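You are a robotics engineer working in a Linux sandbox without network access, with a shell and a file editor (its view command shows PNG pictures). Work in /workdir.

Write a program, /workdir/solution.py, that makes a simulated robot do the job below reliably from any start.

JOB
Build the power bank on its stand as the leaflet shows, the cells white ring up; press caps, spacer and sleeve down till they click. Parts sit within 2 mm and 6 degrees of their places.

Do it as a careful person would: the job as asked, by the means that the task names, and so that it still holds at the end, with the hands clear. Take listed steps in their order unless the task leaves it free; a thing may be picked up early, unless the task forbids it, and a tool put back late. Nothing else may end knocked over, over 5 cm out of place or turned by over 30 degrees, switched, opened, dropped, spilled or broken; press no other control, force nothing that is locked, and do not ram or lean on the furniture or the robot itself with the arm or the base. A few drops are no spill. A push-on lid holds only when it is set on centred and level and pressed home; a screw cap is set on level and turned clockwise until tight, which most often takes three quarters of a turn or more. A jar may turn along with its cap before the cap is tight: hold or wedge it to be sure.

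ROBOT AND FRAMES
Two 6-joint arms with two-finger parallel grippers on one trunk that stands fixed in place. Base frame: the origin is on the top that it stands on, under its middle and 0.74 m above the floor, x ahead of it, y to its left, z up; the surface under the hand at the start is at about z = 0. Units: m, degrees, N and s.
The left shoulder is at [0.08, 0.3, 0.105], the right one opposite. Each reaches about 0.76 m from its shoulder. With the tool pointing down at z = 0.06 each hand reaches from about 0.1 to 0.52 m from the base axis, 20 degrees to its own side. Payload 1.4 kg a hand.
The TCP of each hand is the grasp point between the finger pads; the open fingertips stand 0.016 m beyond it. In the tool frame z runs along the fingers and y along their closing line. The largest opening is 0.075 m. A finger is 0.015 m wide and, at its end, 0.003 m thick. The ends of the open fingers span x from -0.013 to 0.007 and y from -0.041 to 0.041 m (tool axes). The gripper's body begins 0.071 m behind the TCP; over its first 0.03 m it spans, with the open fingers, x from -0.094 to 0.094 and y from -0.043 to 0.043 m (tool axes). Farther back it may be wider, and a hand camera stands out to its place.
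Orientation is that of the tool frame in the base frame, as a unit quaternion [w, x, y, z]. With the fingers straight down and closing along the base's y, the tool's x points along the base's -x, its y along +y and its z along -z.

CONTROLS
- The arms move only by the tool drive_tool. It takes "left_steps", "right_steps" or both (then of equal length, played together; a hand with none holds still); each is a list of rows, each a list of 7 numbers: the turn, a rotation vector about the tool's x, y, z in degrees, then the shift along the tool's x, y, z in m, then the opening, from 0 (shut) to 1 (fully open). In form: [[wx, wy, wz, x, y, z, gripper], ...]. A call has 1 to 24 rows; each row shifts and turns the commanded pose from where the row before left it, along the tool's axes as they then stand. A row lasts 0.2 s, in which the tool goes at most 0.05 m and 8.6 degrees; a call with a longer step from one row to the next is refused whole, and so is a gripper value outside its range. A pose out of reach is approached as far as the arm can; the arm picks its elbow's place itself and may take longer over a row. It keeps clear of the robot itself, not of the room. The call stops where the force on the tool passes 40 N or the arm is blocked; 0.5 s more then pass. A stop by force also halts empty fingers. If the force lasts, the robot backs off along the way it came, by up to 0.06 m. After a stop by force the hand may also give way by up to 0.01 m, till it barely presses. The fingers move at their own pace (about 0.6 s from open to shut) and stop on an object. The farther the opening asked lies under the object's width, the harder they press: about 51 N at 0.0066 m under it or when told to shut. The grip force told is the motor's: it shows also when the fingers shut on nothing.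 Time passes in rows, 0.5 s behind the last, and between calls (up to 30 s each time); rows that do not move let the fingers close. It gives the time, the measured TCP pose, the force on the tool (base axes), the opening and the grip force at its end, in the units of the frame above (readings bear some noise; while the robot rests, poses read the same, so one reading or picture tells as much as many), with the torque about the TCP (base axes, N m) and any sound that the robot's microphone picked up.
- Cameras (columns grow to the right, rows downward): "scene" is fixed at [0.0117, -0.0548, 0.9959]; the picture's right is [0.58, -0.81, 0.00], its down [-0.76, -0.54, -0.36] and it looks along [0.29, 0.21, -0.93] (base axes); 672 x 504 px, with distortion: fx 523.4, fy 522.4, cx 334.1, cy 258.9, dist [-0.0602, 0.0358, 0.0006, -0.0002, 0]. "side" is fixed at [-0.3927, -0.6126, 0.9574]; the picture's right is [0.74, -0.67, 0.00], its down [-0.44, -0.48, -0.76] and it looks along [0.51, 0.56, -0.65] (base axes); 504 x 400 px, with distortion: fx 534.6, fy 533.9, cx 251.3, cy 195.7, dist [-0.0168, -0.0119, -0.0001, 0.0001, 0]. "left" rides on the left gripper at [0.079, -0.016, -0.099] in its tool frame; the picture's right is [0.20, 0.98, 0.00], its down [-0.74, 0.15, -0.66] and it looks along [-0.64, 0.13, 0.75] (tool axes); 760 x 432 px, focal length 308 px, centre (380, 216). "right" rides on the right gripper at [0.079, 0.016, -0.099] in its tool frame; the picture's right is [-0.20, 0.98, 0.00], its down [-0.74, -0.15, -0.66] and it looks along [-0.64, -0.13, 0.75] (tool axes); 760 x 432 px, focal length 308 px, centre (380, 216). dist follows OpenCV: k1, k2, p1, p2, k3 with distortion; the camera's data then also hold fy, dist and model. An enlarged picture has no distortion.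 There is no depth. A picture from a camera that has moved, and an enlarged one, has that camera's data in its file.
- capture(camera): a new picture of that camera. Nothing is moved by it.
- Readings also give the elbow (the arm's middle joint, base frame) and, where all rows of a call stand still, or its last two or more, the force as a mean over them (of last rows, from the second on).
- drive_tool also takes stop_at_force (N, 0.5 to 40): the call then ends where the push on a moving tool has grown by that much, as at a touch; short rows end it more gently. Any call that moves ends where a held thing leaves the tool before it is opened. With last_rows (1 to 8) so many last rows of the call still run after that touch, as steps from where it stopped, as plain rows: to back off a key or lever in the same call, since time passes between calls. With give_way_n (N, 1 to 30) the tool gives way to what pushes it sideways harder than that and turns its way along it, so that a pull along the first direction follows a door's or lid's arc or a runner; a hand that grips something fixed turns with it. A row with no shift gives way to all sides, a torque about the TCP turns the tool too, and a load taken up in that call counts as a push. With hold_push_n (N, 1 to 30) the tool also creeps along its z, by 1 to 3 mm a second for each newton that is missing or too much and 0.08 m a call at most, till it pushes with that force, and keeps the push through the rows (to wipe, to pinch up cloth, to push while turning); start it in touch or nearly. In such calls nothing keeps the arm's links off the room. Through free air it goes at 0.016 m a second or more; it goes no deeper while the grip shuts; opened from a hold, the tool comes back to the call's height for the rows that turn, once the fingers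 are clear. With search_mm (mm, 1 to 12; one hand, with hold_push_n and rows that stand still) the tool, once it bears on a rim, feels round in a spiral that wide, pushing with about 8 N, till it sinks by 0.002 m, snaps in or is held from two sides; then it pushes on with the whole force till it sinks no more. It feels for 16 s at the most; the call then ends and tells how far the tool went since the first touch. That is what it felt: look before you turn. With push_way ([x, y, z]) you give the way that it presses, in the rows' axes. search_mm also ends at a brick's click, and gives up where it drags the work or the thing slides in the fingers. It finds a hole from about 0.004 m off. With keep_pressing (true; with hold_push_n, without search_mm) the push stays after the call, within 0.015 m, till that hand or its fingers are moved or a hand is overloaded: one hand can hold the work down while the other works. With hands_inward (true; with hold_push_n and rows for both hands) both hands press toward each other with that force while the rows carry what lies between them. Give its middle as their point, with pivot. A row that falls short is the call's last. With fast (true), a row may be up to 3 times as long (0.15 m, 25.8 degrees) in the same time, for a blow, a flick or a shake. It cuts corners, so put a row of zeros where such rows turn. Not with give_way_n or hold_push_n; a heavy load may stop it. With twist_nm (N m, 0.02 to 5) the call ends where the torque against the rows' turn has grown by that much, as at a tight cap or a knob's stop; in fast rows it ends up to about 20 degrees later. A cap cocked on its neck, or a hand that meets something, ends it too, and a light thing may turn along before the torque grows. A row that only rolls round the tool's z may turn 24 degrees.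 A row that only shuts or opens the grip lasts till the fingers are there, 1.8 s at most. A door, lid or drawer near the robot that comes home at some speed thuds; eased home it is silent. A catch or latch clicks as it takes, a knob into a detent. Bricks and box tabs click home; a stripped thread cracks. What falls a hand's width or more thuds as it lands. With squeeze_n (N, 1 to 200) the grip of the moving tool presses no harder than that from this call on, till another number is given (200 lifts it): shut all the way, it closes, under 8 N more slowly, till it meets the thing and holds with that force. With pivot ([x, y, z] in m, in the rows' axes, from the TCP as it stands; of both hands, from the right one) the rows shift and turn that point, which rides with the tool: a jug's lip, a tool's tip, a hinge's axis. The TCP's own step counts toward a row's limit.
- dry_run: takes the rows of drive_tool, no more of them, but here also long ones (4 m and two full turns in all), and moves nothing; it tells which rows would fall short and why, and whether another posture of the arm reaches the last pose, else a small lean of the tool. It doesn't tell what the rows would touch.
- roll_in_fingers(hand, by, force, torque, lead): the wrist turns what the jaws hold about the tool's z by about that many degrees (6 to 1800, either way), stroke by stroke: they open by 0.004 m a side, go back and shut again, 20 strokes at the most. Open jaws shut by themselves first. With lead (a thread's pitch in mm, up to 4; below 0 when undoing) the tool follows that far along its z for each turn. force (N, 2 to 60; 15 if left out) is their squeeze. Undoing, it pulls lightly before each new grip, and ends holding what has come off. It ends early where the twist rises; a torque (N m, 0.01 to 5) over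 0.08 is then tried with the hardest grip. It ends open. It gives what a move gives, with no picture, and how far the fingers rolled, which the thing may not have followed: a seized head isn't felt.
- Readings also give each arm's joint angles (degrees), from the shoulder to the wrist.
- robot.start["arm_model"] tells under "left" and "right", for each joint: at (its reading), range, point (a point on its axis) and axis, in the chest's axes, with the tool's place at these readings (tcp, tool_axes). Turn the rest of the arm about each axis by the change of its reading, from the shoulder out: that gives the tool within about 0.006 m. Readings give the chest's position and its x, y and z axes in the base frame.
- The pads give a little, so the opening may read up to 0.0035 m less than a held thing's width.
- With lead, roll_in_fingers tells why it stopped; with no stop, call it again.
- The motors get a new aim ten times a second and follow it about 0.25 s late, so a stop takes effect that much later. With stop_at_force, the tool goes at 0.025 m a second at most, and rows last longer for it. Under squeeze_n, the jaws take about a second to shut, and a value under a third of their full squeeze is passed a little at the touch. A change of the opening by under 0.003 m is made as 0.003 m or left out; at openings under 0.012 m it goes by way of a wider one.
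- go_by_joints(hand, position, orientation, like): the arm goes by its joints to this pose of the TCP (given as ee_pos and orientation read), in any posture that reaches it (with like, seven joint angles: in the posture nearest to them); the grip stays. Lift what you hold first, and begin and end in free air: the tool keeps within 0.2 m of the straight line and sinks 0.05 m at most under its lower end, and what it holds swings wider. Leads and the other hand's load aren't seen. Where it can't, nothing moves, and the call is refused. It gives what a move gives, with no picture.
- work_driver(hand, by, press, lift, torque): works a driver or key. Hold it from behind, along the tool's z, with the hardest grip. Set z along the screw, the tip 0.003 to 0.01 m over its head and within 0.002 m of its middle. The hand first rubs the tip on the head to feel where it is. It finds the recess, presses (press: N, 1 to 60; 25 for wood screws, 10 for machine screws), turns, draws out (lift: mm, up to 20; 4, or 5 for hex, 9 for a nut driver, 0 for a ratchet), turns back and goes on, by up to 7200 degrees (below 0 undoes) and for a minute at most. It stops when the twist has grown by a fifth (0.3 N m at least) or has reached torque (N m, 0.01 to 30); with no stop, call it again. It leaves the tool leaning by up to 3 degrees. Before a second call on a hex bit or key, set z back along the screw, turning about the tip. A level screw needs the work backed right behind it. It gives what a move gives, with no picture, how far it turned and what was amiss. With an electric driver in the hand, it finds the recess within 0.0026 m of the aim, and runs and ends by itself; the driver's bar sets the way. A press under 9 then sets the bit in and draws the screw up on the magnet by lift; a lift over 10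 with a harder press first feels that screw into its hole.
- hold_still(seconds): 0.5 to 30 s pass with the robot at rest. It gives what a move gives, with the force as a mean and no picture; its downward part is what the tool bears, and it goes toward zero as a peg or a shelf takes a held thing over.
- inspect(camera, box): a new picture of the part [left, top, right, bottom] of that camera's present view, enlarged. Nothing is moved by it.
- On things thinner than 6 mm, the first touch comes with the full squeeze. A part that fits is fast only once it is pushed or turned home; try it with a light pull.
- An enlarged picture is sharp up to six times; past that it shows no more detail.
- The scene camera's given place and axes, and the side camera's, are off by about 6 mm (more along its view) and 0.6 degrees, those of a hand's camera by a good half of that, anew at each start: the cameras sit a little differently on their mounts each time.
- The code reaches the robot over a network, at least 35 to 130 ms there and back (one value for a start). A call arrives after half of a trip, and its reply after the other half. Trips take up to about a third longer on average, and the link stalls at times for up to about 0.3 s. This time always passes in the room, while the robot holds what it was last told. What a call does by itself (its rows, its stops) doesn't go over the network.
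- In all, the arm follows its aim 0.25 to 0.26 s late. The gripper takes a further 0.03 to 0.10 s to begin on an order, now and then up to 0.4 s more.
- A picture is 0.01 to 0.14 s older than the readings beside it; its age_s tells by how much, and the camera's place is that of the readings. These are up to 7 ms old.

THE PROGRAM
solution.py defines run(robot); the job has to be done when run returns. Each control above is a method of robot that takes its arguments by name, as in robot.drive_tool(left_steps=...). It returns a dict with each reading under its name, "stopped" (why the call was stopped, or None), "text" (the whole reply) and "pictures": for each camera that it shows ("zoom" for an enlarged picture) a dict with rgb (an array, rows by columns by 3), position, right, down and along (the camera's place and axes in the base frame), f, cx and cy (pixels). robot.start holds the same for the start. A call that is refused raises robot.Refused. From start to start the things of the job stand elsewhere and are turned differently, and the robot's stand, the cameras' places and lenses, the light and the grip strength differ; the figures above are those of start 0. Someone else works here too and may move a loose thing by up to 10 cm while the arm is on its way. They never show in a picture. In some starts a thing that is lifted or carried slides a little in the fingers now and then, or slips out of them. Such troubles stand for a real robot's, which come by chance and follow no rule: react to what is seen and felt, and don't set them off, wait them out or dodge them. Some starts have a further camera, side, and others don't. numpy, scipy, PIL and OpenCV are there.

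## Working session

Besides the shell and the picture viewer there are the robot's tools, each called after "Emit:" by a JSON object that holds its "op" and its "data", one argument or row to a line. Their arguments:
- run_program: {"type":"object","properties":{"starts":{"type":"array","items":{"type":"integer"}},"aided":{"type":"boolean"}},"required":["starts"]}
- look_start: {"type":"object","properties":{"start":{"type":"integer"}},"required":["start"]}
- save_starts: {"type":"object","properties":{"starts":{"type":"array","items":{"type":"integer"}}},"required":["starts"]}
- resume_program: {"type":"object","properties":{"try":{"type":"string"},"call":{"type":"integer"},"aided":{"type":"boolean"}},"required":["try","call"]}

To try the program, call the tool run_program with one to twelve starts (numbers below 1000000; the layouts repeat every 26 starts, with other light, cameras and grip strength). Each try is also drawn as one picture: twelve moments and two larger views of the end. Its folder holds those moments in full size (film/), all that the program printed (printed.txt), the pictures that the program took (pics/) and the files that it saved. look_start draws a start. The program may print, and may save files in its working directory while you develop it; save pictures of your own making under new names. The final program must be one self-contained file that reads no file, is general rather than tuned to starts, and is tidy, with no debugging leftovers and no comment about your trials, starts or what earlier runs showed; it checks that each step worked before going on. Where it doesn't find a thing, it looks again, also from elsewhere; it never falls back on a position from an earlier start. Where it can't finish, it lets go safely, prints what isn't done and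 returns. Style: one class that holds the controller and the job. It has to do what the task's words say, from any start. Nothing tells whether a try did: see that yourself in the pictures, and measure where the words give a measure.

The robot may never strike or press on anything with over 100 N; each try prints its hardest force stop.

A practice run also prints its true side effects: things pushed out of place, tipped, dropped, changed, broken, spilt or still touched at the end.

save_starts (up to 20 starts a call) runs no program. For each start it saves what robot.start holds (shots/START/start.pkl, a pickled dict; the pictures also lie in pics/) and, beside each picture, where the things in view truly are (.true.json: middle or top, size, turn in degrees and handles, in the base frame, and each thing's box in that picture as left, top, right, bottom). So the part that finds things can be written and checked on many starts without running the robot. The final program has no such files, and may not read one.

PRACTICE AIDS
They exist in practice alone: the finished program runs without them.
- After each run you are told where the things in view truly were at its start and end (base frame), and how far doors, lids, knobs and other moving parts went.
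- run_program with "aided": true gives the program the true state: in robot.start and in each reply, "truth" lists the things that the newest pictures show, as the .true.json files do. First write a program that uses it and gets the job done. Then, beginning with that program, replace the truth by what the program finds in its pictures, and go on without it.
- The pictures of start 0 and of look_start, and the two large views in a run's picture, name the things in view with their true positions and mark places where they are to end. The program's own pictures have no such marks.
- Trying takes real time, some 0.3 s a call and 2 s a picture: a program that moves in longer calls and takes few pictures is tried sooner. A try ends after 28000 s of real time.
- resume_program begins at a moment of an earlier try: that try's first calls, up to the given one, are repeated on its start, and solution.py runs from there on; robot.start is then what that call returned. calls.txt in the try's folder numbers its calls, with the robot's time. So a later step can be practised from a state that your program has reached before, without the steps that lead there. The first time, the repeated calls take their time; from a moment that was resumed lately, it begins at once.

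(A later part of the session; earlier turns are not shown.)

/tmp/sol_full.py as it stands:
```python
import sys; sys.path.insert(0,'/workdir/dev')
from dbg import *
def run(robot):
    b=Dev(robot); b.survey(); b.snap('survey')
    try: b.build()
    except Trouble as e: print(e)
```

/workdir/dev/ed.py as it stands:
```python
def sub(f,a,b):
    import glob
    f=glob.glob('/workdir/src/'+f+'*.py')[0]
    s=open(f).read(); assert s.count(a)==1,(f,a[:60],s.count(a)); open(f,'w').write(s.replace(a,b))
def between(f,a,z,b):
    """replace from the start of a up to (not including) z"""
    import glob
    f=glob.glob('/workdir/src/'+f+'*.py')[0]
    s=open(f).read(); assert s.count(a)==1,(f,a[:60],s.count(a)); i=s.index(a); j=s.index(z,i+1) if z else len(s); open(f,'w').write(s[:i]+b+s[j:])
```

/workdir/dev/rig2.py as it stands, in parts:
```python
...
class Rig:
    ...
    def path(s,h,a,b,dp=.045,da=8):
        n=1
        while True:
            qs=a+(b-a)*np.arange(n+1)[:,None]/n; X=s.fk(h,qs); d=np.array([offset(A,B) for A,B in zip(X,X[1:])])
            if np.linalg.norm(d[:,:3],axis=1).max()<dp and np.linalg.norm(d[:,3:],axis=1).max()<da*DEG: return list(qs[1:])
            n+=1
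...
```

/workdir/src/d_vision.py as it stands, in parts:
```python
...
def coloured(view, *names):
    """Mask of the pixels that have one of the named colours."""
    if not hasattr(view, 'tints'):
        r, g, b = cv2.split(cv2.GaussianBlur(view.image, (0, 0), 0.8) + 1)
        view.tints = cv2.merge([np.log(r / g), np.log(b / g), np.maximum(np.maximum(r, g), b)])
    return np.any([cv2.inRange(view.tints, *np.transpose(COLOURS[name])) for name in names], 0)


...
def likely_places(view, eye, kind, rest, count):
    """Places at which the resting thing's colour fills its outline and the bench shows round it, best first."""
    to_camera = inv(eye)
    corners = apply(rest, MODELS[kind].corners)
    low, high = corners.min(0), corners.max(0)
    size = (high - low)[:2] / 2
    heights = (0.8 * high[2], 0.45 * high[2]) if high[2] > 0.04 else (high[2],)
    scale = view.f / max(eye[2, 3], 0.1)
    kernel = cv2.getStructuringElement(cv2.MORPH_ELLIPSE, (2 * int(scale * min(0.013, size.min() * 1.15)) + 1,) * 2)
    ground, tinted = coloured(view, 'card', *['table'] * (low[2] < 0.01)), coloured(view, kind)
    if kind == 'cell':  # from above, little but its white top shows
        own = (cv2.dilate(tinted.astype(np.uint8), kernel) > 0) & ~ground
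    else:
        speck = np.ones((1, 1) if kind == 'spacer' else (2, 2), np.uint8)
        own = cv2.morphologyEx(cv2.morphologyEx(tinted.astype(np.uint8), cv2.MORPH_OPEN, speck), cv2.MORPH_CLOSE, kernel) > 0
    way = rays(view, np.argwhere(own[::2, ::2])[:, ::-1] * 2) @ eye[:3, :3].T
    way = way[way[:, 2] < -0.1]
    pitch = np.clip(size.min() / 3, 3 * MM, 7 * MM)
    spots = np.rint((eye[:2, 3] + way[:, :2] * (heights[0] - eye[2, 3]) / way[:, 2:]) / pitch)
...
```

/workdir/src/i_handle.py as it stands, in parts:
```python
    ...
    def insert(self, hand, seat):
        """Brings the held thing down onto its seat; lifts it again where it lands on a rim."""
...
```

```bash
cd /workdir; cat src/h_plan.py; sed -n 1,200p src/i_handle.py
```

```text
    # ------------------------------------------------------------ choosing grips

    def joint_costs(self, hand, X, rise):
        """How near to its limits the arm comes as it takes the tool to the poses X, straight down from so much higher."""
        q = np.array([inverse(hand.base, shift(z=z) @ X) for z in {0, rise}]) - hand.error.sum(0)
        room, elbow = slack(q).min(0), np.nan_to_num(q[..., 2]).min(0)
        costs = 50 * (room < 2.5 * DEG) + excess(9 * DEG - room, 4 * DEG) + excess(-35 * DEG - elbow, 10 * DEG)
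        costs += excess(-np.sign(hand.base[1]) * np.nan_to_num(q[0, ..., 0]) - 92 * DEG, 7 * DEG)
        for Y in (Y for name, Y in self.failures if name == hand.name):
            costs += 6 * np.exp(-np.sum(((X - Y) / [0.3, 0.3, 0.3, 0.03]) ** 2, (-1, -2)))
        return costs

    def strain(self, X, rise):
        """For each hand, how awkward it is to work at the poses X."""
        lowest = (X[..., 2, :3] @ HAND_CORNERS.T).min(-1) + X[..., 2, 3]
        shared = (np.arccos(np.clip(-X[..., 2, 2], -1, 1)) / (22 * DEG)) ** 2 + excess(0.012 - lowest, 0.002)
        radii = [np.linalg.norm(X[..., :2, 3] - hand.base[:2], axis=-1) for hand in self.hands]
        return np.array([shared + self.joint_costs(hand, X, rise) + excess(0.17 - radius, 0.04) + excess(radius - 0.33, 0.12)
                         for hand, radius in zip(self.hands, radii)])

    def crowding(self, X, rise, costs, near, widths):
        """The costs of the tool poses X, raised for the lack of room round the hand when it is so wide open."""
        limit = min(150, costs.min() + 50)
        for hand, cost in zip(self.hands, costs):
            usable = cost < limit
            for width in np.unique(np.broadcast_to(widths, cost.shape)[usable]):
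                these = usable & (widths == width)
                q = np.stack([inverse(hand.base, shift(z=z) @ X[these]) for z in {0, rise}]) - hand.error.sum(0)
                room = self.clearance(hand, q, near, width).min(0)
                cost[these] += excess(0.004 - room, 0.004) + excess(-room, 0.002)
            cost[~usable] += 300
        return costs

    def seat_costs(self, thing):
        """The free seats, both ways round, and their costs by hand and grip. A row fills toward the camera."""
        part = thing.part
        filled = np.array([t.seat[0, 3] for t in self.built(part.kind)])
        free = np.array([seat for seat in part.seats if seat[0, 3] not in filled])
        seats = (free[:, None] @ FLIPS).reshape(-1, 4, 4)
        X = self.pose(self.stand) @ seats[:, None] @ part.grips[part.fitting]
        costs = np.full((2, len(seats), len(part.grips)), np.inf)
        costs[..., part.fitting] = self.crowding(X, part.lead, self.strain(X, part.lead + 0.012),
                                                 self.built() + [thing], part.widths[part.fitting])
        for k, seat in enumerate(seats):
            ahead = -seat[0, 0] * (filled - seat[0, 3]) > 0
            behind = -seat[0, 0] * (free[:, 0, 3] - seat[0, 3]) < 0
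            costs[:, k] += (3 * ahead.any() + behind.sum()) * (part.kind == 'cell')
        return seats, costs

    def free_spots(self, thing, rests):
        """Poses for the thing on the bare table, the place that each belongs to, and a cost for tightness and detour."""
        points = FEET[::5, ::5].reshape(-1, 3)
        points = points[(points[:, 0] > 0.1) & (points[:, 0] < 0.44) & (np.abs(points[:, 1] - 0.12) < 0.45)]
        places = np.array([shift(*point) @ rest for point in points for rest in rests])
        outline = load_balls(np.eye(4), thing.shape)[:, :3] @ np.swapaxes(places[:, :3, :3], 1, 2) + places[:, None, :3, 3]
        outline[..., 2] = 0.005
        room = room_distance(self.room(), outline)
        for X, radius, _ in FIXTURES:
            room = np.minimum(room, prism_distance(X, (radius, radius), 1, outline) - 0.04)
        for other in self.found():
            if other is not thing:
                margin = 0.01 * (other.shape.high[2] > 0.05 or other is self.stand)
                room = np.minimum(room, self.distance(other, outline) - margin)
        bare = distance_transform_edt(~binary_opening(self.cards, np.ones((3, 3)))) * GRID
        room = np.minimum(room, room_distance(bare[..., None], outline)).min(1)
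        poses = [(k, places[k] @ T) for k in np.flatnonzero(room > 0.012) for T in symmetries(thing.kind, places[k])]
        if not poses:
            raise Trouble(f'there is no room to set the {thing.kind} down')
        owners = np.array([k for k, _ in poses], int)
        detour = sum(np.linalg.norm(places[:, :2, 3] - self.pose(end)[:2, 3], axis=1) for end in (thing, self.stand))
        return np.array([X for _, X in poses]), owners, excess(0.04 - room[owners], 0.012) + 4 * detour[owners]

    def pinching(self, thing, X):
        """For each grip, the cost of fingertips that would close on something under the thing."""
        tips = [X[..., :3, 3] + X[..., :3, 2] * TIP + X[..., :3, 1] * side * thing.part.widths[:, None] for side in (-0.5, 0.5)]
        depth = -np.min([self.distance(other, np.array(tips)) for other in self.found() if other is not thing], (0, 1))
        return np.minimum(excess(depth, 0.5 * MM), 20)

    def plan(self, thing, reluctance=0):
        """How to pick a thing up, all that follows counted in: hand, turn of its axes, grip, the skew of the
        fingers, and the seat if it can go straight there. The reluctance is an extra cost of any detour."""
        part, turns = thing.part, symmetries(thing.kind, self.pose(thing))
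        seats, sets = self.seat_costs(thing)
        direct, top = sets.min(1), apply(self.pose(thing), thing.shape.corners)[:, 2].max()
        near = [thing] + self.built() * (thing.parent is self.stand)
        for skews in (SKEWS[:1], SKEWS[:1] if thing.kind == 'cell' else SKEWS):
            X = self.pose(thing) @ turns[:, None, None] @ part.grips @ skews[:, None]
            unusual = (part.costs + SKEW_COSTS[:len(skews), None] + excess(-MM - tip_height(X, part.widths), MM)
                       + excess(tip_height(X, -part.widths) + 3 * MM - top, 0.5 * MM))
            unusual += self.pinching(thing, X)
            picks = self.crowding(X, 0.025, self.strain(X, 0.025) + unusual, near, part.widths + 0.012)
            straight = picks[:, :, 0] + direct[:, None]
            if straight.min() < 9:
                break
        onward = np.full_like(direct, PASSING + direct.min())
        if straight.min() > 9:
            upright = part.upright
            relays = self.relays(thing, part.grips[upright], picks.min((1, 2))[:, upright], direct[:, upright])[1]
            onward[:, upright] = np.minimum(onward[:, upright], relays.min(1))
        total = picks + onward[:, None, None] + reluctance
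        total[:, :, 0] = np.minimum(total[:, :, 0], straight)
        h, t, s, k = np.unravel_index(total.argmin(), total.shape)
        return Record(thing=thing, hand=self.hands[h], turn=turns[t], grip=part.grips[k], width=part.widths[k], skew=skews[s],
                      cost=total.min(), seat=seats[sets[h, :, k].argmin()] if straight.min() == total.min() else None)

    def relays(self, thing, grips, picks, direct):
        """Spots at which the thing may change hands or grips, up to twice, and the cost from there on by hand
        and grip. The room round the hand is only worked out for the places that would be chosen."""
        rests = [turn(EZ, a * DEG) for a in range(0, 1 if thing.kind == 'cell' else 180, 30)]
        if self.pose(thing)[2, 2] < 0.7 and thing.kind in ('cell', 'dust cap'):
            rests += [turn(EZ, a * DEG) @ thing.part.rests[1] for a in range(0, 360, 30)]
        spots, owners, tight = self.free_spots(thing, rests)
        X = spots[:, None] @ grips
        costs, checked = self.strain(X, 0.025), set()
        for _ in range(25):
            onward = direct
            for _ in range(2):
                resting = np.full(owners.max() + 1, np.inf)
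                np.minimum.at(resting, owners, (costs + onward[:, None]).min((0, 2)))
                relays = costs + (resting[owners] + tight + 6)[:, None]
                onward = np.minimum(direct, relays.min(1))
            place = owners[(relays + picks[:, None]).min((0, 2)).argmin()]
            if place in checked:
                break
            checked.add(place)
            here = owners == place
            costs[:, here] = self.crowding(X[here], 0.025, costs[:, here], [thing], thing.part.widths.max() + 0.014)
        return spots, relays

    def resting_spot(self, hand):
        """Where to stand the held thing so that it can be fetched again, and the cost of that detour."""
        thing, upright, h = hand.held, hand.held.part.upright, int(hand is self.hands[1])
        grips = np.vstack([thing.part.grips[upright], [inv(thing.pose)]])
        picks, direct = np.full((2, 2, len(grips)), np.inf)
        picks[h, -1], direct[:, :-1] = 0, self.seat_costs(thing)[1].min(1)[:, upright]
        spots, relays = self.relays(thing, grips, picks, direct)
        return spots[relays[h, :, -1].argmin()], relays[h, :, -1].min() - direct.min()

    def meeting(self, giver):
        """The giver's pose in the air at which the other hand can take the held thing from above, and that hand's grip and width."""
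        thing, part, taker = giver.held, giver.held.part, self.mate(giver)
        turns = symmetries(thing.kind, np.eye(4))
        grips = (turns[:, None] @ part.grips[part.fitting] @ shift(z=0.1 * thing.shape.high[0])).reshape(-1, 4, 4)
        widths = np.tile(part.widths[part.fitting], len(turns))
        theirs, costs = hand_balls(giver, self.width(giver)), []
        for grip, width in zip(grips, widths):
            ours = np.vstack([hand_balls(taker, width + wider) for wider in (0, 0.012, 0.024)])
            apart = np.linalg.norm(placed(thing.pose @ grip, ours)[:, None] - theirs[:, :3], axis=-1)
            gap = (apart - ours[:, 3:].sum(1)[:, None] - theirs[:, 3:].sum(1)).min()
            costs.append(excess(0.008 - gap, 0.003) + excess(np.arccos(np.clip(-grip[2, 2], -1, 1)), 15 * DEG))
        chosen = np.argsort(costs)[:40]
        X = MEETINGS[:, None] @ thing.pose @ grips[chosen]
        costs = np.take(costs, chosen) + self.joint_costs(giver, MEETINGS, 0)[:, None] + np.maximum(
            self.joint_costs(taker, X, 0), self.joint_costs(taker, X @ shift(z=-0.07), 0))
        best = np.unravel_index(np.argsort(costs, None)[:200], costs.shape)
        for hand, poses in ((giver, MEETINGS[best[0]]), (taker, X[best])):
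            q = inverse(hand.base, poses) - hand.error.sum(0)
            costs[best] += excess(0.03 - self.clearance(hand, q, width=OPEN), 0.01) + np.sum(np.nan_to_num(q) ** 2, 1)
        m, k = (index[costs[best].argmin()] for index in best)
        self.note('meeting', MEETINGS[m][:3, 3], costs[m, k] / 1000, grips[chosen[k]][:3, 3])
        if costs[m, k] > 60:
            raise Trouble(f'the {thing.kind} cannot change hands')
        return MEETINGS[m], grips[chosen[k]], widths[chosen[k]]

    def hook_costs(self, sleeve, X):
        """By hand, dip and pinch, the cost of hooking the top end of the sleeve as it lies at pose X."""
        costs = np.maximum(self.strain(X @ BEFORE, 0.03), self.strain(X @ TIPPED, 0.02)) + HOOK_COSTS
        for poses in (X @ BEFORE, X @ HOOKED):
            costs = self.crowding(poses, 0.02, costs, [sleeve], 0.034)
        return costs

    def turning_spot(self, hand, pinch):
        """Where and with which dip to lay down the sleeve, pinched at its foot, so that its top can be hooked."""
        sleeve, h = hand.held, int(hand is self.hands[1])
        spots, _, tight = self.free_spots(sleeve, [turn(EZ, a * DEG) @ sleeve.part.rests[1] for a in range(0, 360, 30)])
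        here = self.strain(spots[:, None] @ ENDS[1] @ HOOKED[:, pinch], 0.06)[h] + HOOK_COSTS[:, pinch]
        there = self.strain(spots[:, None] @ HOOKED[1], 0.06) + HOOK_COSTS[1]
        options = []
        for k in np.argsort(here.min(1) + there.min((0, 2)) + tight)[:16]:
            costs = self.hook_costs(sleeve, spots[k] @ ENDS[1])[h, :, pinch]
            options.append((costs.min() + self.hook_costs(sleeve, spots[k]).min() + tight[k], k, costs.argmin()))
        cost, k, dip = min(options)
        self.note('turning', spots[k][:3, 3], cost / 1000)
        return spots[k], dip

    # ------------------------------------------------------------ handling

    def look(self, hand, things, zoom=True):
        view = self.photograph(hand.camera, things if zoom else ())
        return [self.observe(view, thing) for thing in things]

    def feel(self, view, thing, least, *slips):
        """Observes a held thing that may have slid in the fingers, by so many times the usual slip."""
        return self.observe(view, thing, least, [finger_spread(thing.pose, SLIP * k ** 2) for k in slips])

    def regard(self, hand, X, asides):
        """Takes the held thing to the pose X, or so far aside of it, and looks how it sits in the fingers."""
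        thing = hand.held
        postures = [self.posture(hand, shift(z=abs(aside) / 4) @ X @ shift(y=aside) @ inv(thing.pose)) for aside in asides]
        for q in sorted(postures, key=lambda q: excess(0.012 - self.clearance(hand, q), 0.004) + np.abs(q - hand.read).sum()):
            self.travel(hand, q)
            if self.feel(self.photograph(hand.camera, [thing]), thing, 0.68, 0.4, 1.5):
                return
            if self.feel(self.photograph(hand.camera), thing, 0.75, 2.5):
                return
        raise Trouble(f'the {thing.kind} sits badly in the fingers')

    def watch(self, hand):
        """Looks at the held thing close to its place, where the dark foot cap is lost in its own shadow."""
        thing, guides = hand.held, self.guides(hand.held)
        view = self.photograph(hand.camera, [thing] + guides[:1])
        if thing.kind != 'foot cap':
            self.feel(view, thing, 0.7, 0.05, 1)
        return [self.observe(view, guide) for guide in guides]

    def lose(self, hand):
        thing, hand.held = hand.held, None
        self.miss(thing)

    def unsure(self, thing, across, up, tilt, spin):
        """Widens the estimate of a thing at rest: mm and degrees in the base's axes."""
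        X = self.pose(thing)
        self.loosen(thing, level_spread(X, across, across, up, tilt, tilt, 0.01 if thing.kind == 'cell' and X[2, 2] > 0.7 else spin))

    def rise(self, hand, height):
        X = self.pose(hand)
        self.glide(hand, frame(p=height * (EZ if hand.held else upward(X))) @ X, 0.04)

    def hover(self, hand, thing, grip, height):
        """Takes the hand to a height over its grip, and makes sure that the thing is still there."""
        self.attempt = (hand.name, X := self.pose(thing) @ grip)
        self.park(self.mate(hand))
        self.travel(hand, self.posture(hand, frame(p=upward(X) * (height + min(2 * self.doubt(hand, thing), 0.03))) @ X))
        if self.doubt(hand, hand.camera) > 0.003:
            self.study_fingers(hand)
        self.unsure(thing, 3, 0.3, 0.2, 3)
        self.confirm(self.photograph(hand.camera), thing)

    def confirm(self, view, thing):
        if not self.observe(view, thing, 0.6, (STILL, level_spread(self.pose(thing), 8, 8, 5, 0.5, 0.5, 3))):
            self.miss(thing)
            thing.tried.append(thing.last)
            raise Trouble(f'the {thing.kind} is not where it was')

    def centre(self, hand, thing, above, within):
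        """Brings the open fingers to a pose over the thing, evenly on both sides of it."""
        self.move(hand, [self.posture(hand, above())], 0.3)
        if not self.look(hand, [thing])[0] and thing is not self.mate(hand).held:
            self.confirm(self.photograph(hand.camera, [thing]), thing)
        for _ in range(3):
            if abs(offset(above(), self.pose(hand))[1]) < within:
                break
            self.approach(hand, self.posture(hand, above()))

    def close_on(self, hand, thing, width, leeway=0.0):
        """Shuts the fingers, and tells whether they have met the thing where it is that wide."""
        self.grip(hand, 0, squeeze_n=thing.part.squeeze)
        self.note('width', thing, self.width(hand))
        hand.bite = self.width(hand)
        return -4 * MM < hand.bite - width < 2 * MM + leeway

    def pick(self, leg):
        hand, thing, entry = leg.hand, leg.thing, leg.grip @ leg.skew
        self.relabel(thing, leg.turn)

        def over(height):
            X = self.pose(thing) @ entry
            return frame(p=height * upward(X)) @ X

        askew = np.abs(rotvec(leg.skew[:3, :3]))
        width = leg.width + askew @ [0.01, 0, 0.02]
        depth = depth_of(self.pose(thing), thing.shape, entry) + askew[0] * width / 2
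        q = np.array([self.posture(hand, over(height)) for height in (0, 0.015, 0.03)])
        near = [thing] + self.built() * (thing.parent is self.stand)
        hand.opening = max(width + np.array([0.03, 0.024, 0.019, 0.014]),
                           key=lambda w: min(self.clearance(hand, q, near, w).min(), 0.005) + (0.05 - askew[0]) * w)
        self.hover(hand, thing, entry, min(depth, 0.04) + 0.03)
        self.centre(hand, thing, lambda: over(depth + 0.012), 0.2 * (hand.opening - width))
        grounded = max(1.5 * MM - tip_height(over(0), hand.opening), 0)
        self.lower(hand, over(grounded), (0.7 if thing.part.thin else 2.5) * MM)
        if grounded > 0.5 * MM:
            self.glide(hand, shift(z=-0.003) @ over(0), 0.012, scatter=None)
        if not self.close_on(hand, thing, leg.width, width - leg.width):
            self.grip(hand, max(self.width(hand), width) + 0.012)
            self.rise(hand, depth + 0.02)
            if thing.strayed:
                self.miss(thing)
            raise Trouble(f'the {thing.kind} was not gripped well')
        halfway = offset(leg.grip, entry) / 2
        X = inv(nudge(leg.grip, halfway + offset(entry, self.relative(thing, hand)[0]) * [1, 0, 1, 0, 1, 0]))
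        seated = thing.parent is self.stand
        thing.home = None if seated or thing.strayed or askew.any() else self.pose(thing)
        self.take(hand, thing, X, spread(1, 0.3, 1, 1, 1.5, 0.5) + np.diag(np.r_[0.005 * askew[[0, 0, 0]], askew / 2] ** 2))
        self.rise(hand, 0.025 + seated * thing.part.lead)

    def take(self, hand, thing, X, cov):
        self.restart(thing, hand, X, finger_spread(X, cov))
        hand.held, thing.tried = thing, []

    def hand_over(self, giver):
        """Turns the held thing over by passing it to the other hand, and gives that hand."""
        thing, taker = giver.held, self.mate(giver)
        X, grip, width = self.meeting(giver)
        self.attempt = (giver.name, X)
        self.travel(giver, self.posture(giver, X))
        self.feel(self.photograph(giver.camera, [thing]), thing, 0.68, 0.4, 1.5)
        taker.opening = width + 0.024

        def before(distance):
            return self.pose(thing) @ grip @ shift(z=-distance)

        self.travel(taker, self.posture(taker, before(0.07)))
        for hand in self.hands:
            self.loosen(hand, np.diag(np.r_[OFFSETS / 4, np.zeros(6)] ** 2))
        self.look(taker, [thing], zoom=False)
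        self.centre(taker, thing, lambda: before(0.025), 0.002)
        self.glide(taker, before(0), 0.015)
        self.look(taker, [thing])
        for _ in range(4):
            miss = offset(before(0), self.pose(taker))
            self.note('met', miss)
            if np.all(np.abs(miss[:3]) < np.array([3, 3, 1.2]) * MM):
                break
            self.approach(taker, self.posture(taker, before(0)))
        X = inv(nudge(grip, offset(before(0), self.pose(taker)) * [1, 0, 1, 0, 1, 0]))
        if not self.close_on(taker, thing, width):
            self.grip(taker, width + 0.024)
            self.glide(taker, before(0.07))
            self.park(taker)
            raise Trouble(f'the {thing.kind} was not taken over')
        giver.held, thing.home = None, None
        self.take(taker, thing, X, spread(1.5, 0.5, 1.5, 2, 2, 2))
        self.grip(giver, self.width(giver) + 0.016)
        self.glide(giver, self.pose(giver) @ shift(z=-0.07), 0.04)
        self.park(giver)
        return taker

    def set_aside(self, hand):
        """Stands the held thing on the table, from where it can be fetched with a better grip."""
        self.feel(self.photograph(hand.camera), hand.held, 0.68, 0.4, 1.5)
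        spot, cost = self.resting_spot(hand)
        if cost > PASSING and hand.held.kind != 'sleeve':
            hand = self.hand_over(hand)
            spot, _ = self.resting_spot(hand)
        self.park(self.mate(hand))
        self.put_down(hand, spot)

    def release(self, hand, parent, gap):
        """Opens the fingers and draws them up till they are clear of the thing."""
        thing, hand.held = hand.held, None
        depth = depth_of(self.pose(thing), thing.shape, inv(thing.pose))
        self.attach(thing, parent)
        self.grip(hand, self.width(hand) + gap)
        self.rise(hand, depth + 0.02)
        return thing

    def put_down(self, hand, spot):
        thing = hand.held
        self.attempt = (hand.name, spot @ inv(thing.pose))
        self.travel(hand, self.posture(hand, shift(z=0.025) @ spot @ inv(thing.pose)))
        self.feel(self.photograph(hand.camera, [thing]), thing, 0.68, 0.4, 1.5)
        self.glide(hand, shift(z=0.008) @ spot @ inv(thing.pose))
        self.glide(hand, shift(z=-0.005) @ spot @ inv(thing.pose), 0.012, scatter=None)
        X = self.pose(thing)
        self.release(hand, None, 0.012)
        self.settle(hand, thing, shift(*(X - spot)[:2, 3]) @ spot)

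    def settle(self, hand, thing, X):
        """Looks where a thing that was let go at the pose X has come to rest."""
        self.restart(thing, None, X, STILL)
        self.unsure(thing, 5, 0.4, 0.3, 3)
        if not self.look(hand, [thing], zoom=False)[0]:
            self.miss(thing)
            raise Trouble(f'the {thing.kind} is not where it was set down')

    def relabel(self, thing, T):
        """Gives the thing other axes in which it has the same shape."""
        self.redefine(thing, thing.parent, thing.pose @ T, adjoint(inv(T)) @ np.eye(len(self.cov))[thing.slot])

    # ------------------------------------------------------------ the lying sleeve

    def hook(self, hand, sleeve, end, dip, pinch):
        """Tips up that end of the lying sleeve with one finger, and pinches its wall."""
        hand.opening = BITE * np.tan(DIPS[dip]) + 0.012
        self.hover(hand, sleeve, end @ BEFORE[dip, pinch], 0.03)
```

```bash
cd /workdir; sed -n 201,531p src/i_handle.py
```

```text
        self.centre(hand, sleeve, lambda: self.pose(sleeve) @ end @ BEFORE[dip, pinch], 0.002)
        X = self.pose(sleeve) @ end
        self.glide(hand, X @ HOOKED[dip, pinch], 0.015)
        self.note('hooked', offset(X @ HOOKED[dip, pinch], self.pose(hand)))
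        self.follow(hand, [self.posture(hand, X @ hooking(DIPS[dip], share) @ PINCHES[pinch]) for share in eased(16)], None)
        self.grip(hand, 0, squeeze_n=sleeve.part.squeeze)
        self.note('width', sleeve, self.width(hand))
        self.restart(sleeve, hand, inv(end @ RIM @ PINCHES[pinch]), spread(2, 0.5, 3, 2, 3, 1))
        hand.held, hand.bite, sleeve.home = sleeve, 0.0, None
        self.rise(hand, 0.02)
        if not self.feel(self.photograph(hand.camera), sleeve, 0.6, 0, 1):
            self.grip(hand, hand.opening + 0.03)
            self.lose(hand)
            raise Trouble('the sleeve was not caught')

    def lay_down(self, hand, spot, end, dip, pinch):
        """Sets the far edge of the pinched sleeve on the table and lowers it about that edge."""
        sleeve, X = hand.held, spot @ end
        self.travel(hand, self.posture(hand, shift(z=0.02) @ X @ TIPPED[dip, pinch]))
        self.glide(hand, shift(z=-0.002) @ X @ TIPPED[dip, pinch], 0.02, scatter=None)
        hand.held = None
        self.restart(sleeve, None, spot, STILL)
        self.grip(hand, BITE * np.tan(DIPS[dip]) + 0.012)
        self.follow(hand, [self.posture(hand, X @ hooking(DIPS[dip], share) @ PINCHES[pinch]) for share in 1 - eased(16)], None)
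        self.glide(hand, X @ BEFORE[dip, pinch])
        self.rise(hand, 0.03)
        self.settle(hand, sleeve, spot)

    def stand_up(self, sleeve, reluctance):
        """Sets the lying sleeve upright. Where its top end is hard to get at, it is first laid down the other way round."""
        for hand in self.hands:
            self.park(hand)
        self.read_label(self.photograph(self.scene, [sleeve]), sleeve)
        costs = np.array([self.hook_costs(sleeve, self.pose(sleeve) @ end) + extra for end, extra in zip(ENDS, (0, 12 + reluctance))])
        other_end, h, dip, pinch = np.unravel_index(costs.argmin(), costs.shape)
        self.note('HOOK', other_end, h, dip, pinch, costs.min() / 1000, costs[1 - other_end].min() / 1000)
        hand = self.hands[h]
        self.hook(hand, sleeve, ENDS[other_end], dip, pinch)
        if other_end:
            spot, dip = self.turning_spot(hand, pinch)
            self.lay_down(hand, spot, ENDS[1], dip, pinch)
        else:
            self.set_aside(hand)

    # ------------------------------------------------------------ fitting

    def guides(self, thing):
        """The built parts that show the thing's place: of the cells, the two that are nearest to it."""
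        cells = sorted(self.built('cell'), key=lambda t: np.linalg.norm(self.relative(t, thing)[0][:2, 3]))
        return [t for kind in thing.part.guides for t in (cells[:2] if kind == 'cell' else self.built(kind)) if t is not thing]

    def place_of(self, thing, seat, height=0.0):
        """The thing's pose at a height over its seat, going by where the part that takes it really sits."""
        base = self.built(thing.part.guides[0])[0]
        origin, stand = self.pose(base) @ inv(base.seat), self.pose(self.stand)
        axes = stand @ turn(EZ, yaw_of(inv(stand) @ origin)) @ seat
        return frame(axes[:3, :3], apply(origin, seat[:3, 3] + EZ * thing.part.lead)) @ shift(z=height - thing.part.lead)

    def misfit(self, thing, seat):
        """How far the thing is off its seat: sideways at its worse end, in height, and in tilt."""
        miss = offset(self.place_of(thing, seat), self.pose(thing))
        self.note('misfit', thing, miss)
        return sideways(miss, thing.shape), miss[2], np.linalg.norm(miss[3:5])

    def crossing(self, hand, entry, q):
        """The posture, and the held thing's miss, when the shoulder alone lowers it from q to its entry."""
        q = q.copy()
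        for _ in range(3):
            X = forward(hand.base, np.array([q, q + [0, 1e-4, 0, 0, 0, 0]]) + hand.error.sum(0))
            z = (inv(entry) @ X @ hand.held.pose)[:, 2, 3]
            q[1] -= z[0] * 1e-4 / (z[1] - z[0])
        return q, offset(entry, forward(hand.base, q + hand.error.sum(0)) @ hand.held.pose)

    def align(self, hand, seat):
        """Sets all joints but the shoulder for the entry, so that the last descent needs that joint alone.
        Each round turns just the joints whose own scatter is less than the miss that they mend."""
        thing = hand.held
        weights = np.array([1, 1, 0, 0.03, 0.03, lever(thing.shape)]) / MM
        goal = self.posture(hand, self.place_of(thing, seat, thing.part.lead) @ inv(thing.pose))
        goal[1] -= 0.008 / self.reach(hand)
        for attempt in range(12):
            self.approach(hand, goal)
            self.watch(hand)
            entry = self.place_of(thing, seat, thing.part.lead)
            posture, miss = self.crossing(hand, entry, hand.read)
            self.note('align', thing, miss, sideways(miss, thing.shape))
            if sideways(miss, thing.shape) < (0.7 + 0.05 * attempt) * MM and np.linalg.norm(miss[3:5]) < 1.3 * DEG:
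                break
            rates = np.array([self.crossing(hand, entry, hand.read + 1e-3 * e)[1] - miss for e in np.eye(6)]).T / 1e-3
            goal = hand.read + best_turns(rates * weights[:, None], miss * weights)
            gap = (self.crossing(hand, entry, goal)[0][1] - goal[1]) * self.reach(hand)
            if not 0.0055 < gap < 0.013:
                goal[1] += (gap - 0.008) / self.reach(hand)
        return posture[1]

    def push(self, hand):
        return self.reading[hand.name + '_contact_force'][2]

    def sink(self, hand, seat, shoulder):
        """Lowers the held thing by the shoulder, past the given angle, till it is in or bears on something."""
        part, shoulder_only = hand.held.part, np.eye(6)[1]
        self.follow(hand, hand.read + np.outer(eased(8), shoulder_only * (shoulder - hand.read[1] + part.sink / self.reach(hand))), None)
        for _ in range(8):
            inside = self.misfit(hand.held, seat)[1] < part.lead - part.sink + 0.5 * MM
            if inside or self.push(hand) > (8 if part.sink > 2 * MM else 3):
                break
            self.send(hand, [hand.aim + shoulder_only * 0.003 / self.reach(hand)])

    def insert(self, hand, seat):
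        """Brings the held thing down onto its seat; lifts it again where it lands on a rim."""
        thing, part = hand.held, hand.held.part
        self.attempt = (hand.name, self.place_of(thing, seat) @ inv(thing.pose))
        for _ in range(3):
            self.regard(hand, self.place_of(thing, seat, part.lead + 0.02), (0.065, -0.065))
            view = self.photograph(hand.camera)
            if thing.kind == 'cell' and thing.strayed and self.read_ends([view], thing):
                raise Trouble('the cell is upside down')
            if not any([self.observe(view, guide, 0.6, (STILL, SHOVE)[:1 + (guide is self.stand)]) for guide in self.guides(thing)]):
                raise Trouble('the stand is not in sight')
            self.sink(hand, seat, self.align(hand, seat))
            self.watch(hand)
            aside, height, _ = self.misfit(thing, seat)
            if aside < 1.6 * MM if part.sink <= 2 * MM else aside < 3.5 * MM and height < part.lead - part.sink / 2:
                if part.lead > 0.01:
                    self.glide(hand, self.place_of(thing, seat, -0.004) @ inv(thing.pose), 0.015, scatter=None)
                return
            self.rise(hand, max(part.lead - height, 0) + 0.015)
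        raise Trouble(f'the {thing.kind} does not go in')

    def press(self, hand):
        """Sends the command on down past what the tool bears on, till it clicks or pushes hard enough."""
        X, clicks = forward(hand.base, hand.aim), self.clicks
        step = np.clip(0.07 * self.reach(hand) ** 2, 0.004, 0.012)
        self.unsure(self.stand, 1, 0, 0, 0.5)
        try:
            for depth in np.arange(1, 19) * step:
                self.send(hand, [inverse(hand.base, shift(z=-depth) @ X)] * 2)
                self.note('press', depth, self.push(hand) / 1000, self.pose(hand)[2, 3])
                if self.clicks > clicks or self.push(hand) > 36:
                    break
            self.send(hand, [inverse(hand.base, shift(z=-d) @ X) for d in np.linspace(depth, 0, 4)[1:]])
        except Trouble:
            if 'force' not in str(self.reading['stopped']):
                raise

    def tap(self, hand, thing, grip, along):
        """Presses a cap home with the fingertips, so far along it from its middle."""
        height, gap = np.multiply(thing.part.press, MM)
        corners = apply(grip, [(6 * MM, 0, TIP), (-5 * MM, 0, TIP)])
        touch = shift(*EZ * height + EX * along - (corners[corners[:, 2].argmin()] if abs(grip[0, 2]) > 0.1 else corners.mean(0))) @ grip
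        self.grip(hand, gap, squeeze_n=20)
        self.glide(hand, shift(z=0.012) @ self.pose(thing) @ touch)
        self.look(hand, self.guides(thing)[:1] + [thing] * (thing.kind != 'foot cap'))
        self.lower(hand, shift(z=0.002) @ self.pose(thing) @ touch, 0.01)
        self.glide(hand, shift(z=-0.004) @ self.pose(thing) @ touch, 0.012, scatter=None)
        self.press(hand)
        self.rise(hand, 0.03)
        self.grip(hand, 0.045)

    def check(self, hand, thing, seat):
        """Looks whether the thing, let go, is on its seat. The foot cap doesn't show in the stand's dark pocket."""
        self.restart(thing, self.stand, inv(self.pose(self.stand)) @ self.place_of(thing, seat, 1 * MM), STILL)
        self.unsure(thing, 1.5, 2.5, 2, 1.5)
        if thing.kind == 'foot cap':
            return self.look(hand, [self.stand])[0]
        view = self.photograph(hand.camera, self.guides(thing) + [thing])
        for guide in self.guides(thing):
            self.observe(view, guide)
        if not self.observe(view, thing, 0.6, (STILL, spread(5, 5, 5, 6, 5, 0.01 if thing.kind == 'cell' else 5))):
            self.miss(thing)
            raise Trouble(f'the {thing.kind} is not where it was let go')
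        aside, height, tilt = self.misfit(thing, seat)
        return aside < 2.5 * MM and height < 3 * MM and tilt < 4 * DEG

    def fit(self, hand, seat):
        """Fits the held thing. A part that snaps in is home when it has clicked, any other when it is seen to be."""
        thing, part, clicks, grip = hand.held, hand.held.part, self.clicks, inv(hand.held.pose)
        try:
            self.insert(hand, seat)
            if part.press == 'held' and self.clicks == clicks:
                self.press(hand)
            self.release(hand, self.stand, 0.015 if thing.kind == 'board' else 0.007)
        except Trouble:
            if thing.last is None or np.linalg.norm(apply(inv(self.pose(self.stand) @ seat), thing.last)[:2]) > 0.008:
                raise
            print(f'The {thing.kind} has slipped out right over its place.')
            thing.last = None
            self.grip(hand, 0.045)
            self.rise(hand, 0.025)
        home = self.clicks > clicks or self.check(hand, thing, seat)
        if part.press:
            for along in (0, 0.3, -0.3) * (home and part.press != 'held'):
                if self.clicks == clicks:
                    self.tap(hand, thing, grip, along * (thing.shape.high[0] - 0.006))
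            home = self.clicks > clicks
        self.note('fitted', thing, home, self.clicks - clicks)
        if not home:
            raise Trouble(f'the {thing.kind} is not home')
        thing.seat = seat
        if part.press:
            self.restart(thing, self.stand, seat, spread(0.3, 0.3, 0.3, 0.3, 0.2, 0.3))
        else:
            self.expect(self.stand, thing, seat, 0.6, 0.6, 0.6, 1, 0.5, 0.7)

    # ------------------------------------------------------------ the job

    def loose(self, part):
        """The loose parts of a kind; where none is known, it is looked for from ever other places."""
        for bearings in LOOKOUTS:
            if things := [t for t in self.found(part.kind) if t.seat is None]:
                return things
            self.look_around(bearings)
        raise Trouble(f'no {part.kind} is in sight')

    def fetch(self, part):
        """Gets a loose part of this kind into a hand that can fit it; gives the hand and the seat."""
        things = self.loose(part)
        for reluctance in (0, 6, 12, 24, 48, 96):
            if part.kind == 'sleeve' and self.pose(things[0])[2, 2] < 0.7:
                self.stand_up(things[0], 3 * reluctance)
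                continue
            leg = min((self.plan(t, reluctance) for t in things), key=lambda leg: leg.cost)
            self.note('plan', leg)
            things = [leg.thing]
            self.pick(leg)
            if leg.seat is not None:
                return leg.hand, leg.seat
            self.set_aside(leg.hand)
        raise Trouble(f'the {part.kind} cannot be brought to the stand')

    def look_around(self, bearings):
        """Swings the folded arms to the bearings, and looks what has gone from its place and where it is."""
        for hand, bearing in zip(self.hands, bearings):
            self.park(hand, bearing)
        views = [self.kept(self.photograph(hand.camera)) for hand in self.hands] + [self.overview()]
        for thing in self.found():
            if thing is self.stand:
                self.observe(views[-1], thing, 0.7, (STILL, SHOVE, 50 * SHOVE))
            elif thing.parent is None and self.gone(views[-1], thing):
                self.miss(thing)
        self.search(views)
        for thing in self.things:
            if thing.last is not None or thing.pose is None and thing.part.seats:
                self.track_down(thing, views)
        if all(thing.last is None for thing in self.things):
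            self.review(views)

    def review(self, views):
        """Looks, from the top down, whether parts that only rest in their seats have been knocked off."""
        for part in reversed(PARTS.values()):
            things = self.built(part.kind)
            if things and (part.press or not part.seats):
                return
            fallen = [thing for thing in things if not self.in_place(thing, views[-1])]
            for thing in fallen:
                self.miss(thing)
            if len(fallen) < len(things):
                return

    def let_go(self):
        """Draws the hands back from whatever they are close to, and sets down what they hold."""
        for hand in self.hands:
            if hand.held and self.width(hand) < 0.4 * hand.bite:
                self.lose(hand)
            if self.clearance(hand, hand.read) < 0 < body_room(hand, self.posture(hand, shift(z=0.03) @ self.pose(hand))):
                self.rise(hand, 0.03)
            if hand.held and hand.held.home is None:
                self.set_aside(hand)
            elif hand.held:
                self.put_down(hand, hand.held.home)

    def recover(self):
        """After a trouble: notes the grip that failed, frees the hands, and looks what has changed."""
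        self.failures += [self.attempt] * bool(self.attempt)
        self.attempt = None
        self.let_go()
        self.look_around(LOOKOUTS[0])

    def wanted(self):
        """The parts that are still to be fitted, in the leaflet's order."""
        return [part for part in PARTS.values() if len(self.built(part.kind)) < len(part.seats)]

    def build(self):
        troubles, calm = [], True
        while self.wanted():
            part = self.wanted()[0]
            try:
                if calm:
                    self.fit(*self.fetch(part))
                    self.caution = 0.004
                    self.note('done', part)
                else:
                    self.recover()
                    calm = True
            except self.setbacks as trouble:
                print(f'{part.kind}: {trouble}')
                self.note('TROUBLE', str(trouble))
                calm = False
                troubles.append(len(self.built()))
                if troubles.count(troubles[-1]) == 14:
                    raise Trouble(f'the {part.kind} could not be fitted') from trouble

    def withdraw(self):
        """Sets down whatever is still held, and folds the arms away from the stand."""
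        for _ in range(3):
            try:
                self.let_go()
                for hand in self.hands:
                    self.park(hand, -45 if self.pose(self.stand)[1, 3] / hand.base[1] > 1.2 else 60)
                return
            except self.setbacks as trouble:
                print(f'withdrawing: {trouble}')

    def note(self, *what):
        pass

    def run(self):
        try:
            self.survey()
            try:
                self.build()
            finally:
                self.withdraw()
        except self.setbacks as trouble:
            print(f'Giving up: {trouble}.')
        missing = [part.kind for part in self.wanted()]
        print('Not fitted: ' + ', '.join(missing) + '.' if missing else 'The power bank is built.')


def run(robot):
    PowerBankBuilder(robot).run()
```

```bash
cd /workdir; python3 - <<'E'
import sys; sys.path.insert(0,'dev')
from ed import *
sub('d',"""    ground, tinted = coloured(view, 'card', *['table'] * (low[2] < 0.01)), coloured(view, kind)
""","""    ground = coloured(view, 'card', 'table') if low[2] < 0.01 else coloured(view, 'card')
    tinted = coloured(view, kind)
""")
E
cat dev/sv.py; cat dev/mk.py; cat dev/sol_full.py; cat dev/lg.sh; cat /tmp/runs.txt; ls runs | tr '\n' ' '
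```

```text
"""sv.py RUNS: redo the survey's search offline and compare with the truth"""
from mk import *
for run in sys.argv[1:]:
    d='/workdir/runs/'+run; s=int(run.split('start')[1]); b=Dev.load(None,sorted(glob.glob(d+'/state_search*.pkl'),key=os.path.getmtime)[0]); LOG('==',run); b.search(b.views)
    T=[t for t in truth(s%26) if t['name'] in KIND]; out=[]
    for t in b.things:
        if t.pose is None: out.append(t.kind+':MISSING'); continue
        c=apply(b.pose(t),t.shape.middle); e=[np.linalg.norm(c-u['centre']) for u in T if KIND[u['name']]==t.kind]
        if e and min(e)>.025: out.append('%s:%.0f'%(t.kind,min(e)*1e3))
    print(run,*out,flush=True)
"""mk.py RUN [from-part] : redo the survey from saved views with the present code, then mock the build"""
from mock import *
def resurvey(run):
    d='/workdir/runs/'+run; b=Dev.load(None,sorted(glob.glob(d+'/state_search*.pkl'),key=os.path.getmtime)[0]); V=b.views; b.search(V)
    for v in V: b.carve(v)
    b.views=None; b.__class__=Mock; b.robot=Fake(b); return b
def skip(b,upto):
    for p in PARTS.values():
        if p.kind==upto: break
        for t,seat in zip([t for t in b.things if t.kind==p.kind],p.seats): b.restart(t,b.stand,seat,spread(*[.3]*6)); t.seat=seat
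if __name__=='__main__':
    for run in sys.argv[2:]:
        LOG('==',run); b=resurvey(run); skip(b,sys.argv[1])
        try: b.fit(*b.fetch(PARTS[sys.argv[1]])) if sys.argv[1]=='sleeve' else b.build()
        except Trouble as e: print(e)
import sys; sys.path.insert(0,'/workdir/dev')
from dbg import *
class Full(Dev):
    def build(s): s.snap('survey'); super().build()
def run(robot):
    Full(robot).run()
#!/bin/bash
# lg.sh run [from] [to] : condensed log
awk -v a=${2:-0} -v b=${3:-99999} '{if($1+0>0)n=$1} n>=a&&n<=b' runs/$1/log.txt | grep -vE " (kept|scene) f|TEXT stops so far: [0-9]*, the hardest at [0-9]* N$" | grep -vE "${X:-   mv|allow a|route|observe|lowered|adopt|fingers}" | cut -c1-${W:-130}
039_start0 035_start1 040_start2 040_start3 036_start4 045_start5 045_start6 033_start7 040_start8 036_start9 033_start10 039_start11 039_start14 036_start17 017_start19 033_start21
003_start1 004_start3 005_start3 006_start8 007_start8 008_start8 009_start8 010_start25 011_start25 012_start25 013_start25 013_start8 014_start26 014_start27 014_start28 014_start29 014_start30 014_start31 014_start32 014_start33 014_start34 014_start35 014_start36 014_start37 015_start0 016_start0 016_start19 017_start0 017_start19 018_start0 019_start0 019_start26 020_start0 021_start0 022_start0 023_start0 024_start0 025_start0 026_start0 027_start0 028_start0 029_start10 029_start21 029_start3 029_start7 030_start21 031_start21 032_start10 032_start21 032_start3 032_start7 033_start10 033_start21 033_start3 033_start7 034_start1 034_start17 034_start4 034_start9 035_start1 035_start17 035_start4 035_start9 036_start17 036_start4 036_start5 036_start9 037_start17 038_start5 039_start0 039_start11 039_start14 039_start5 040_start2 040_start3 040_start6 040_start8 041_start12 041_start13 042_start0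 042_start1 043_start5 044_start5 044_start6 045_start5 045_start6 046_start15 046_start16 046_start18 046_start19 046_start20 046_start22 046_start23 046_start24 047_start18 047_start20 
```

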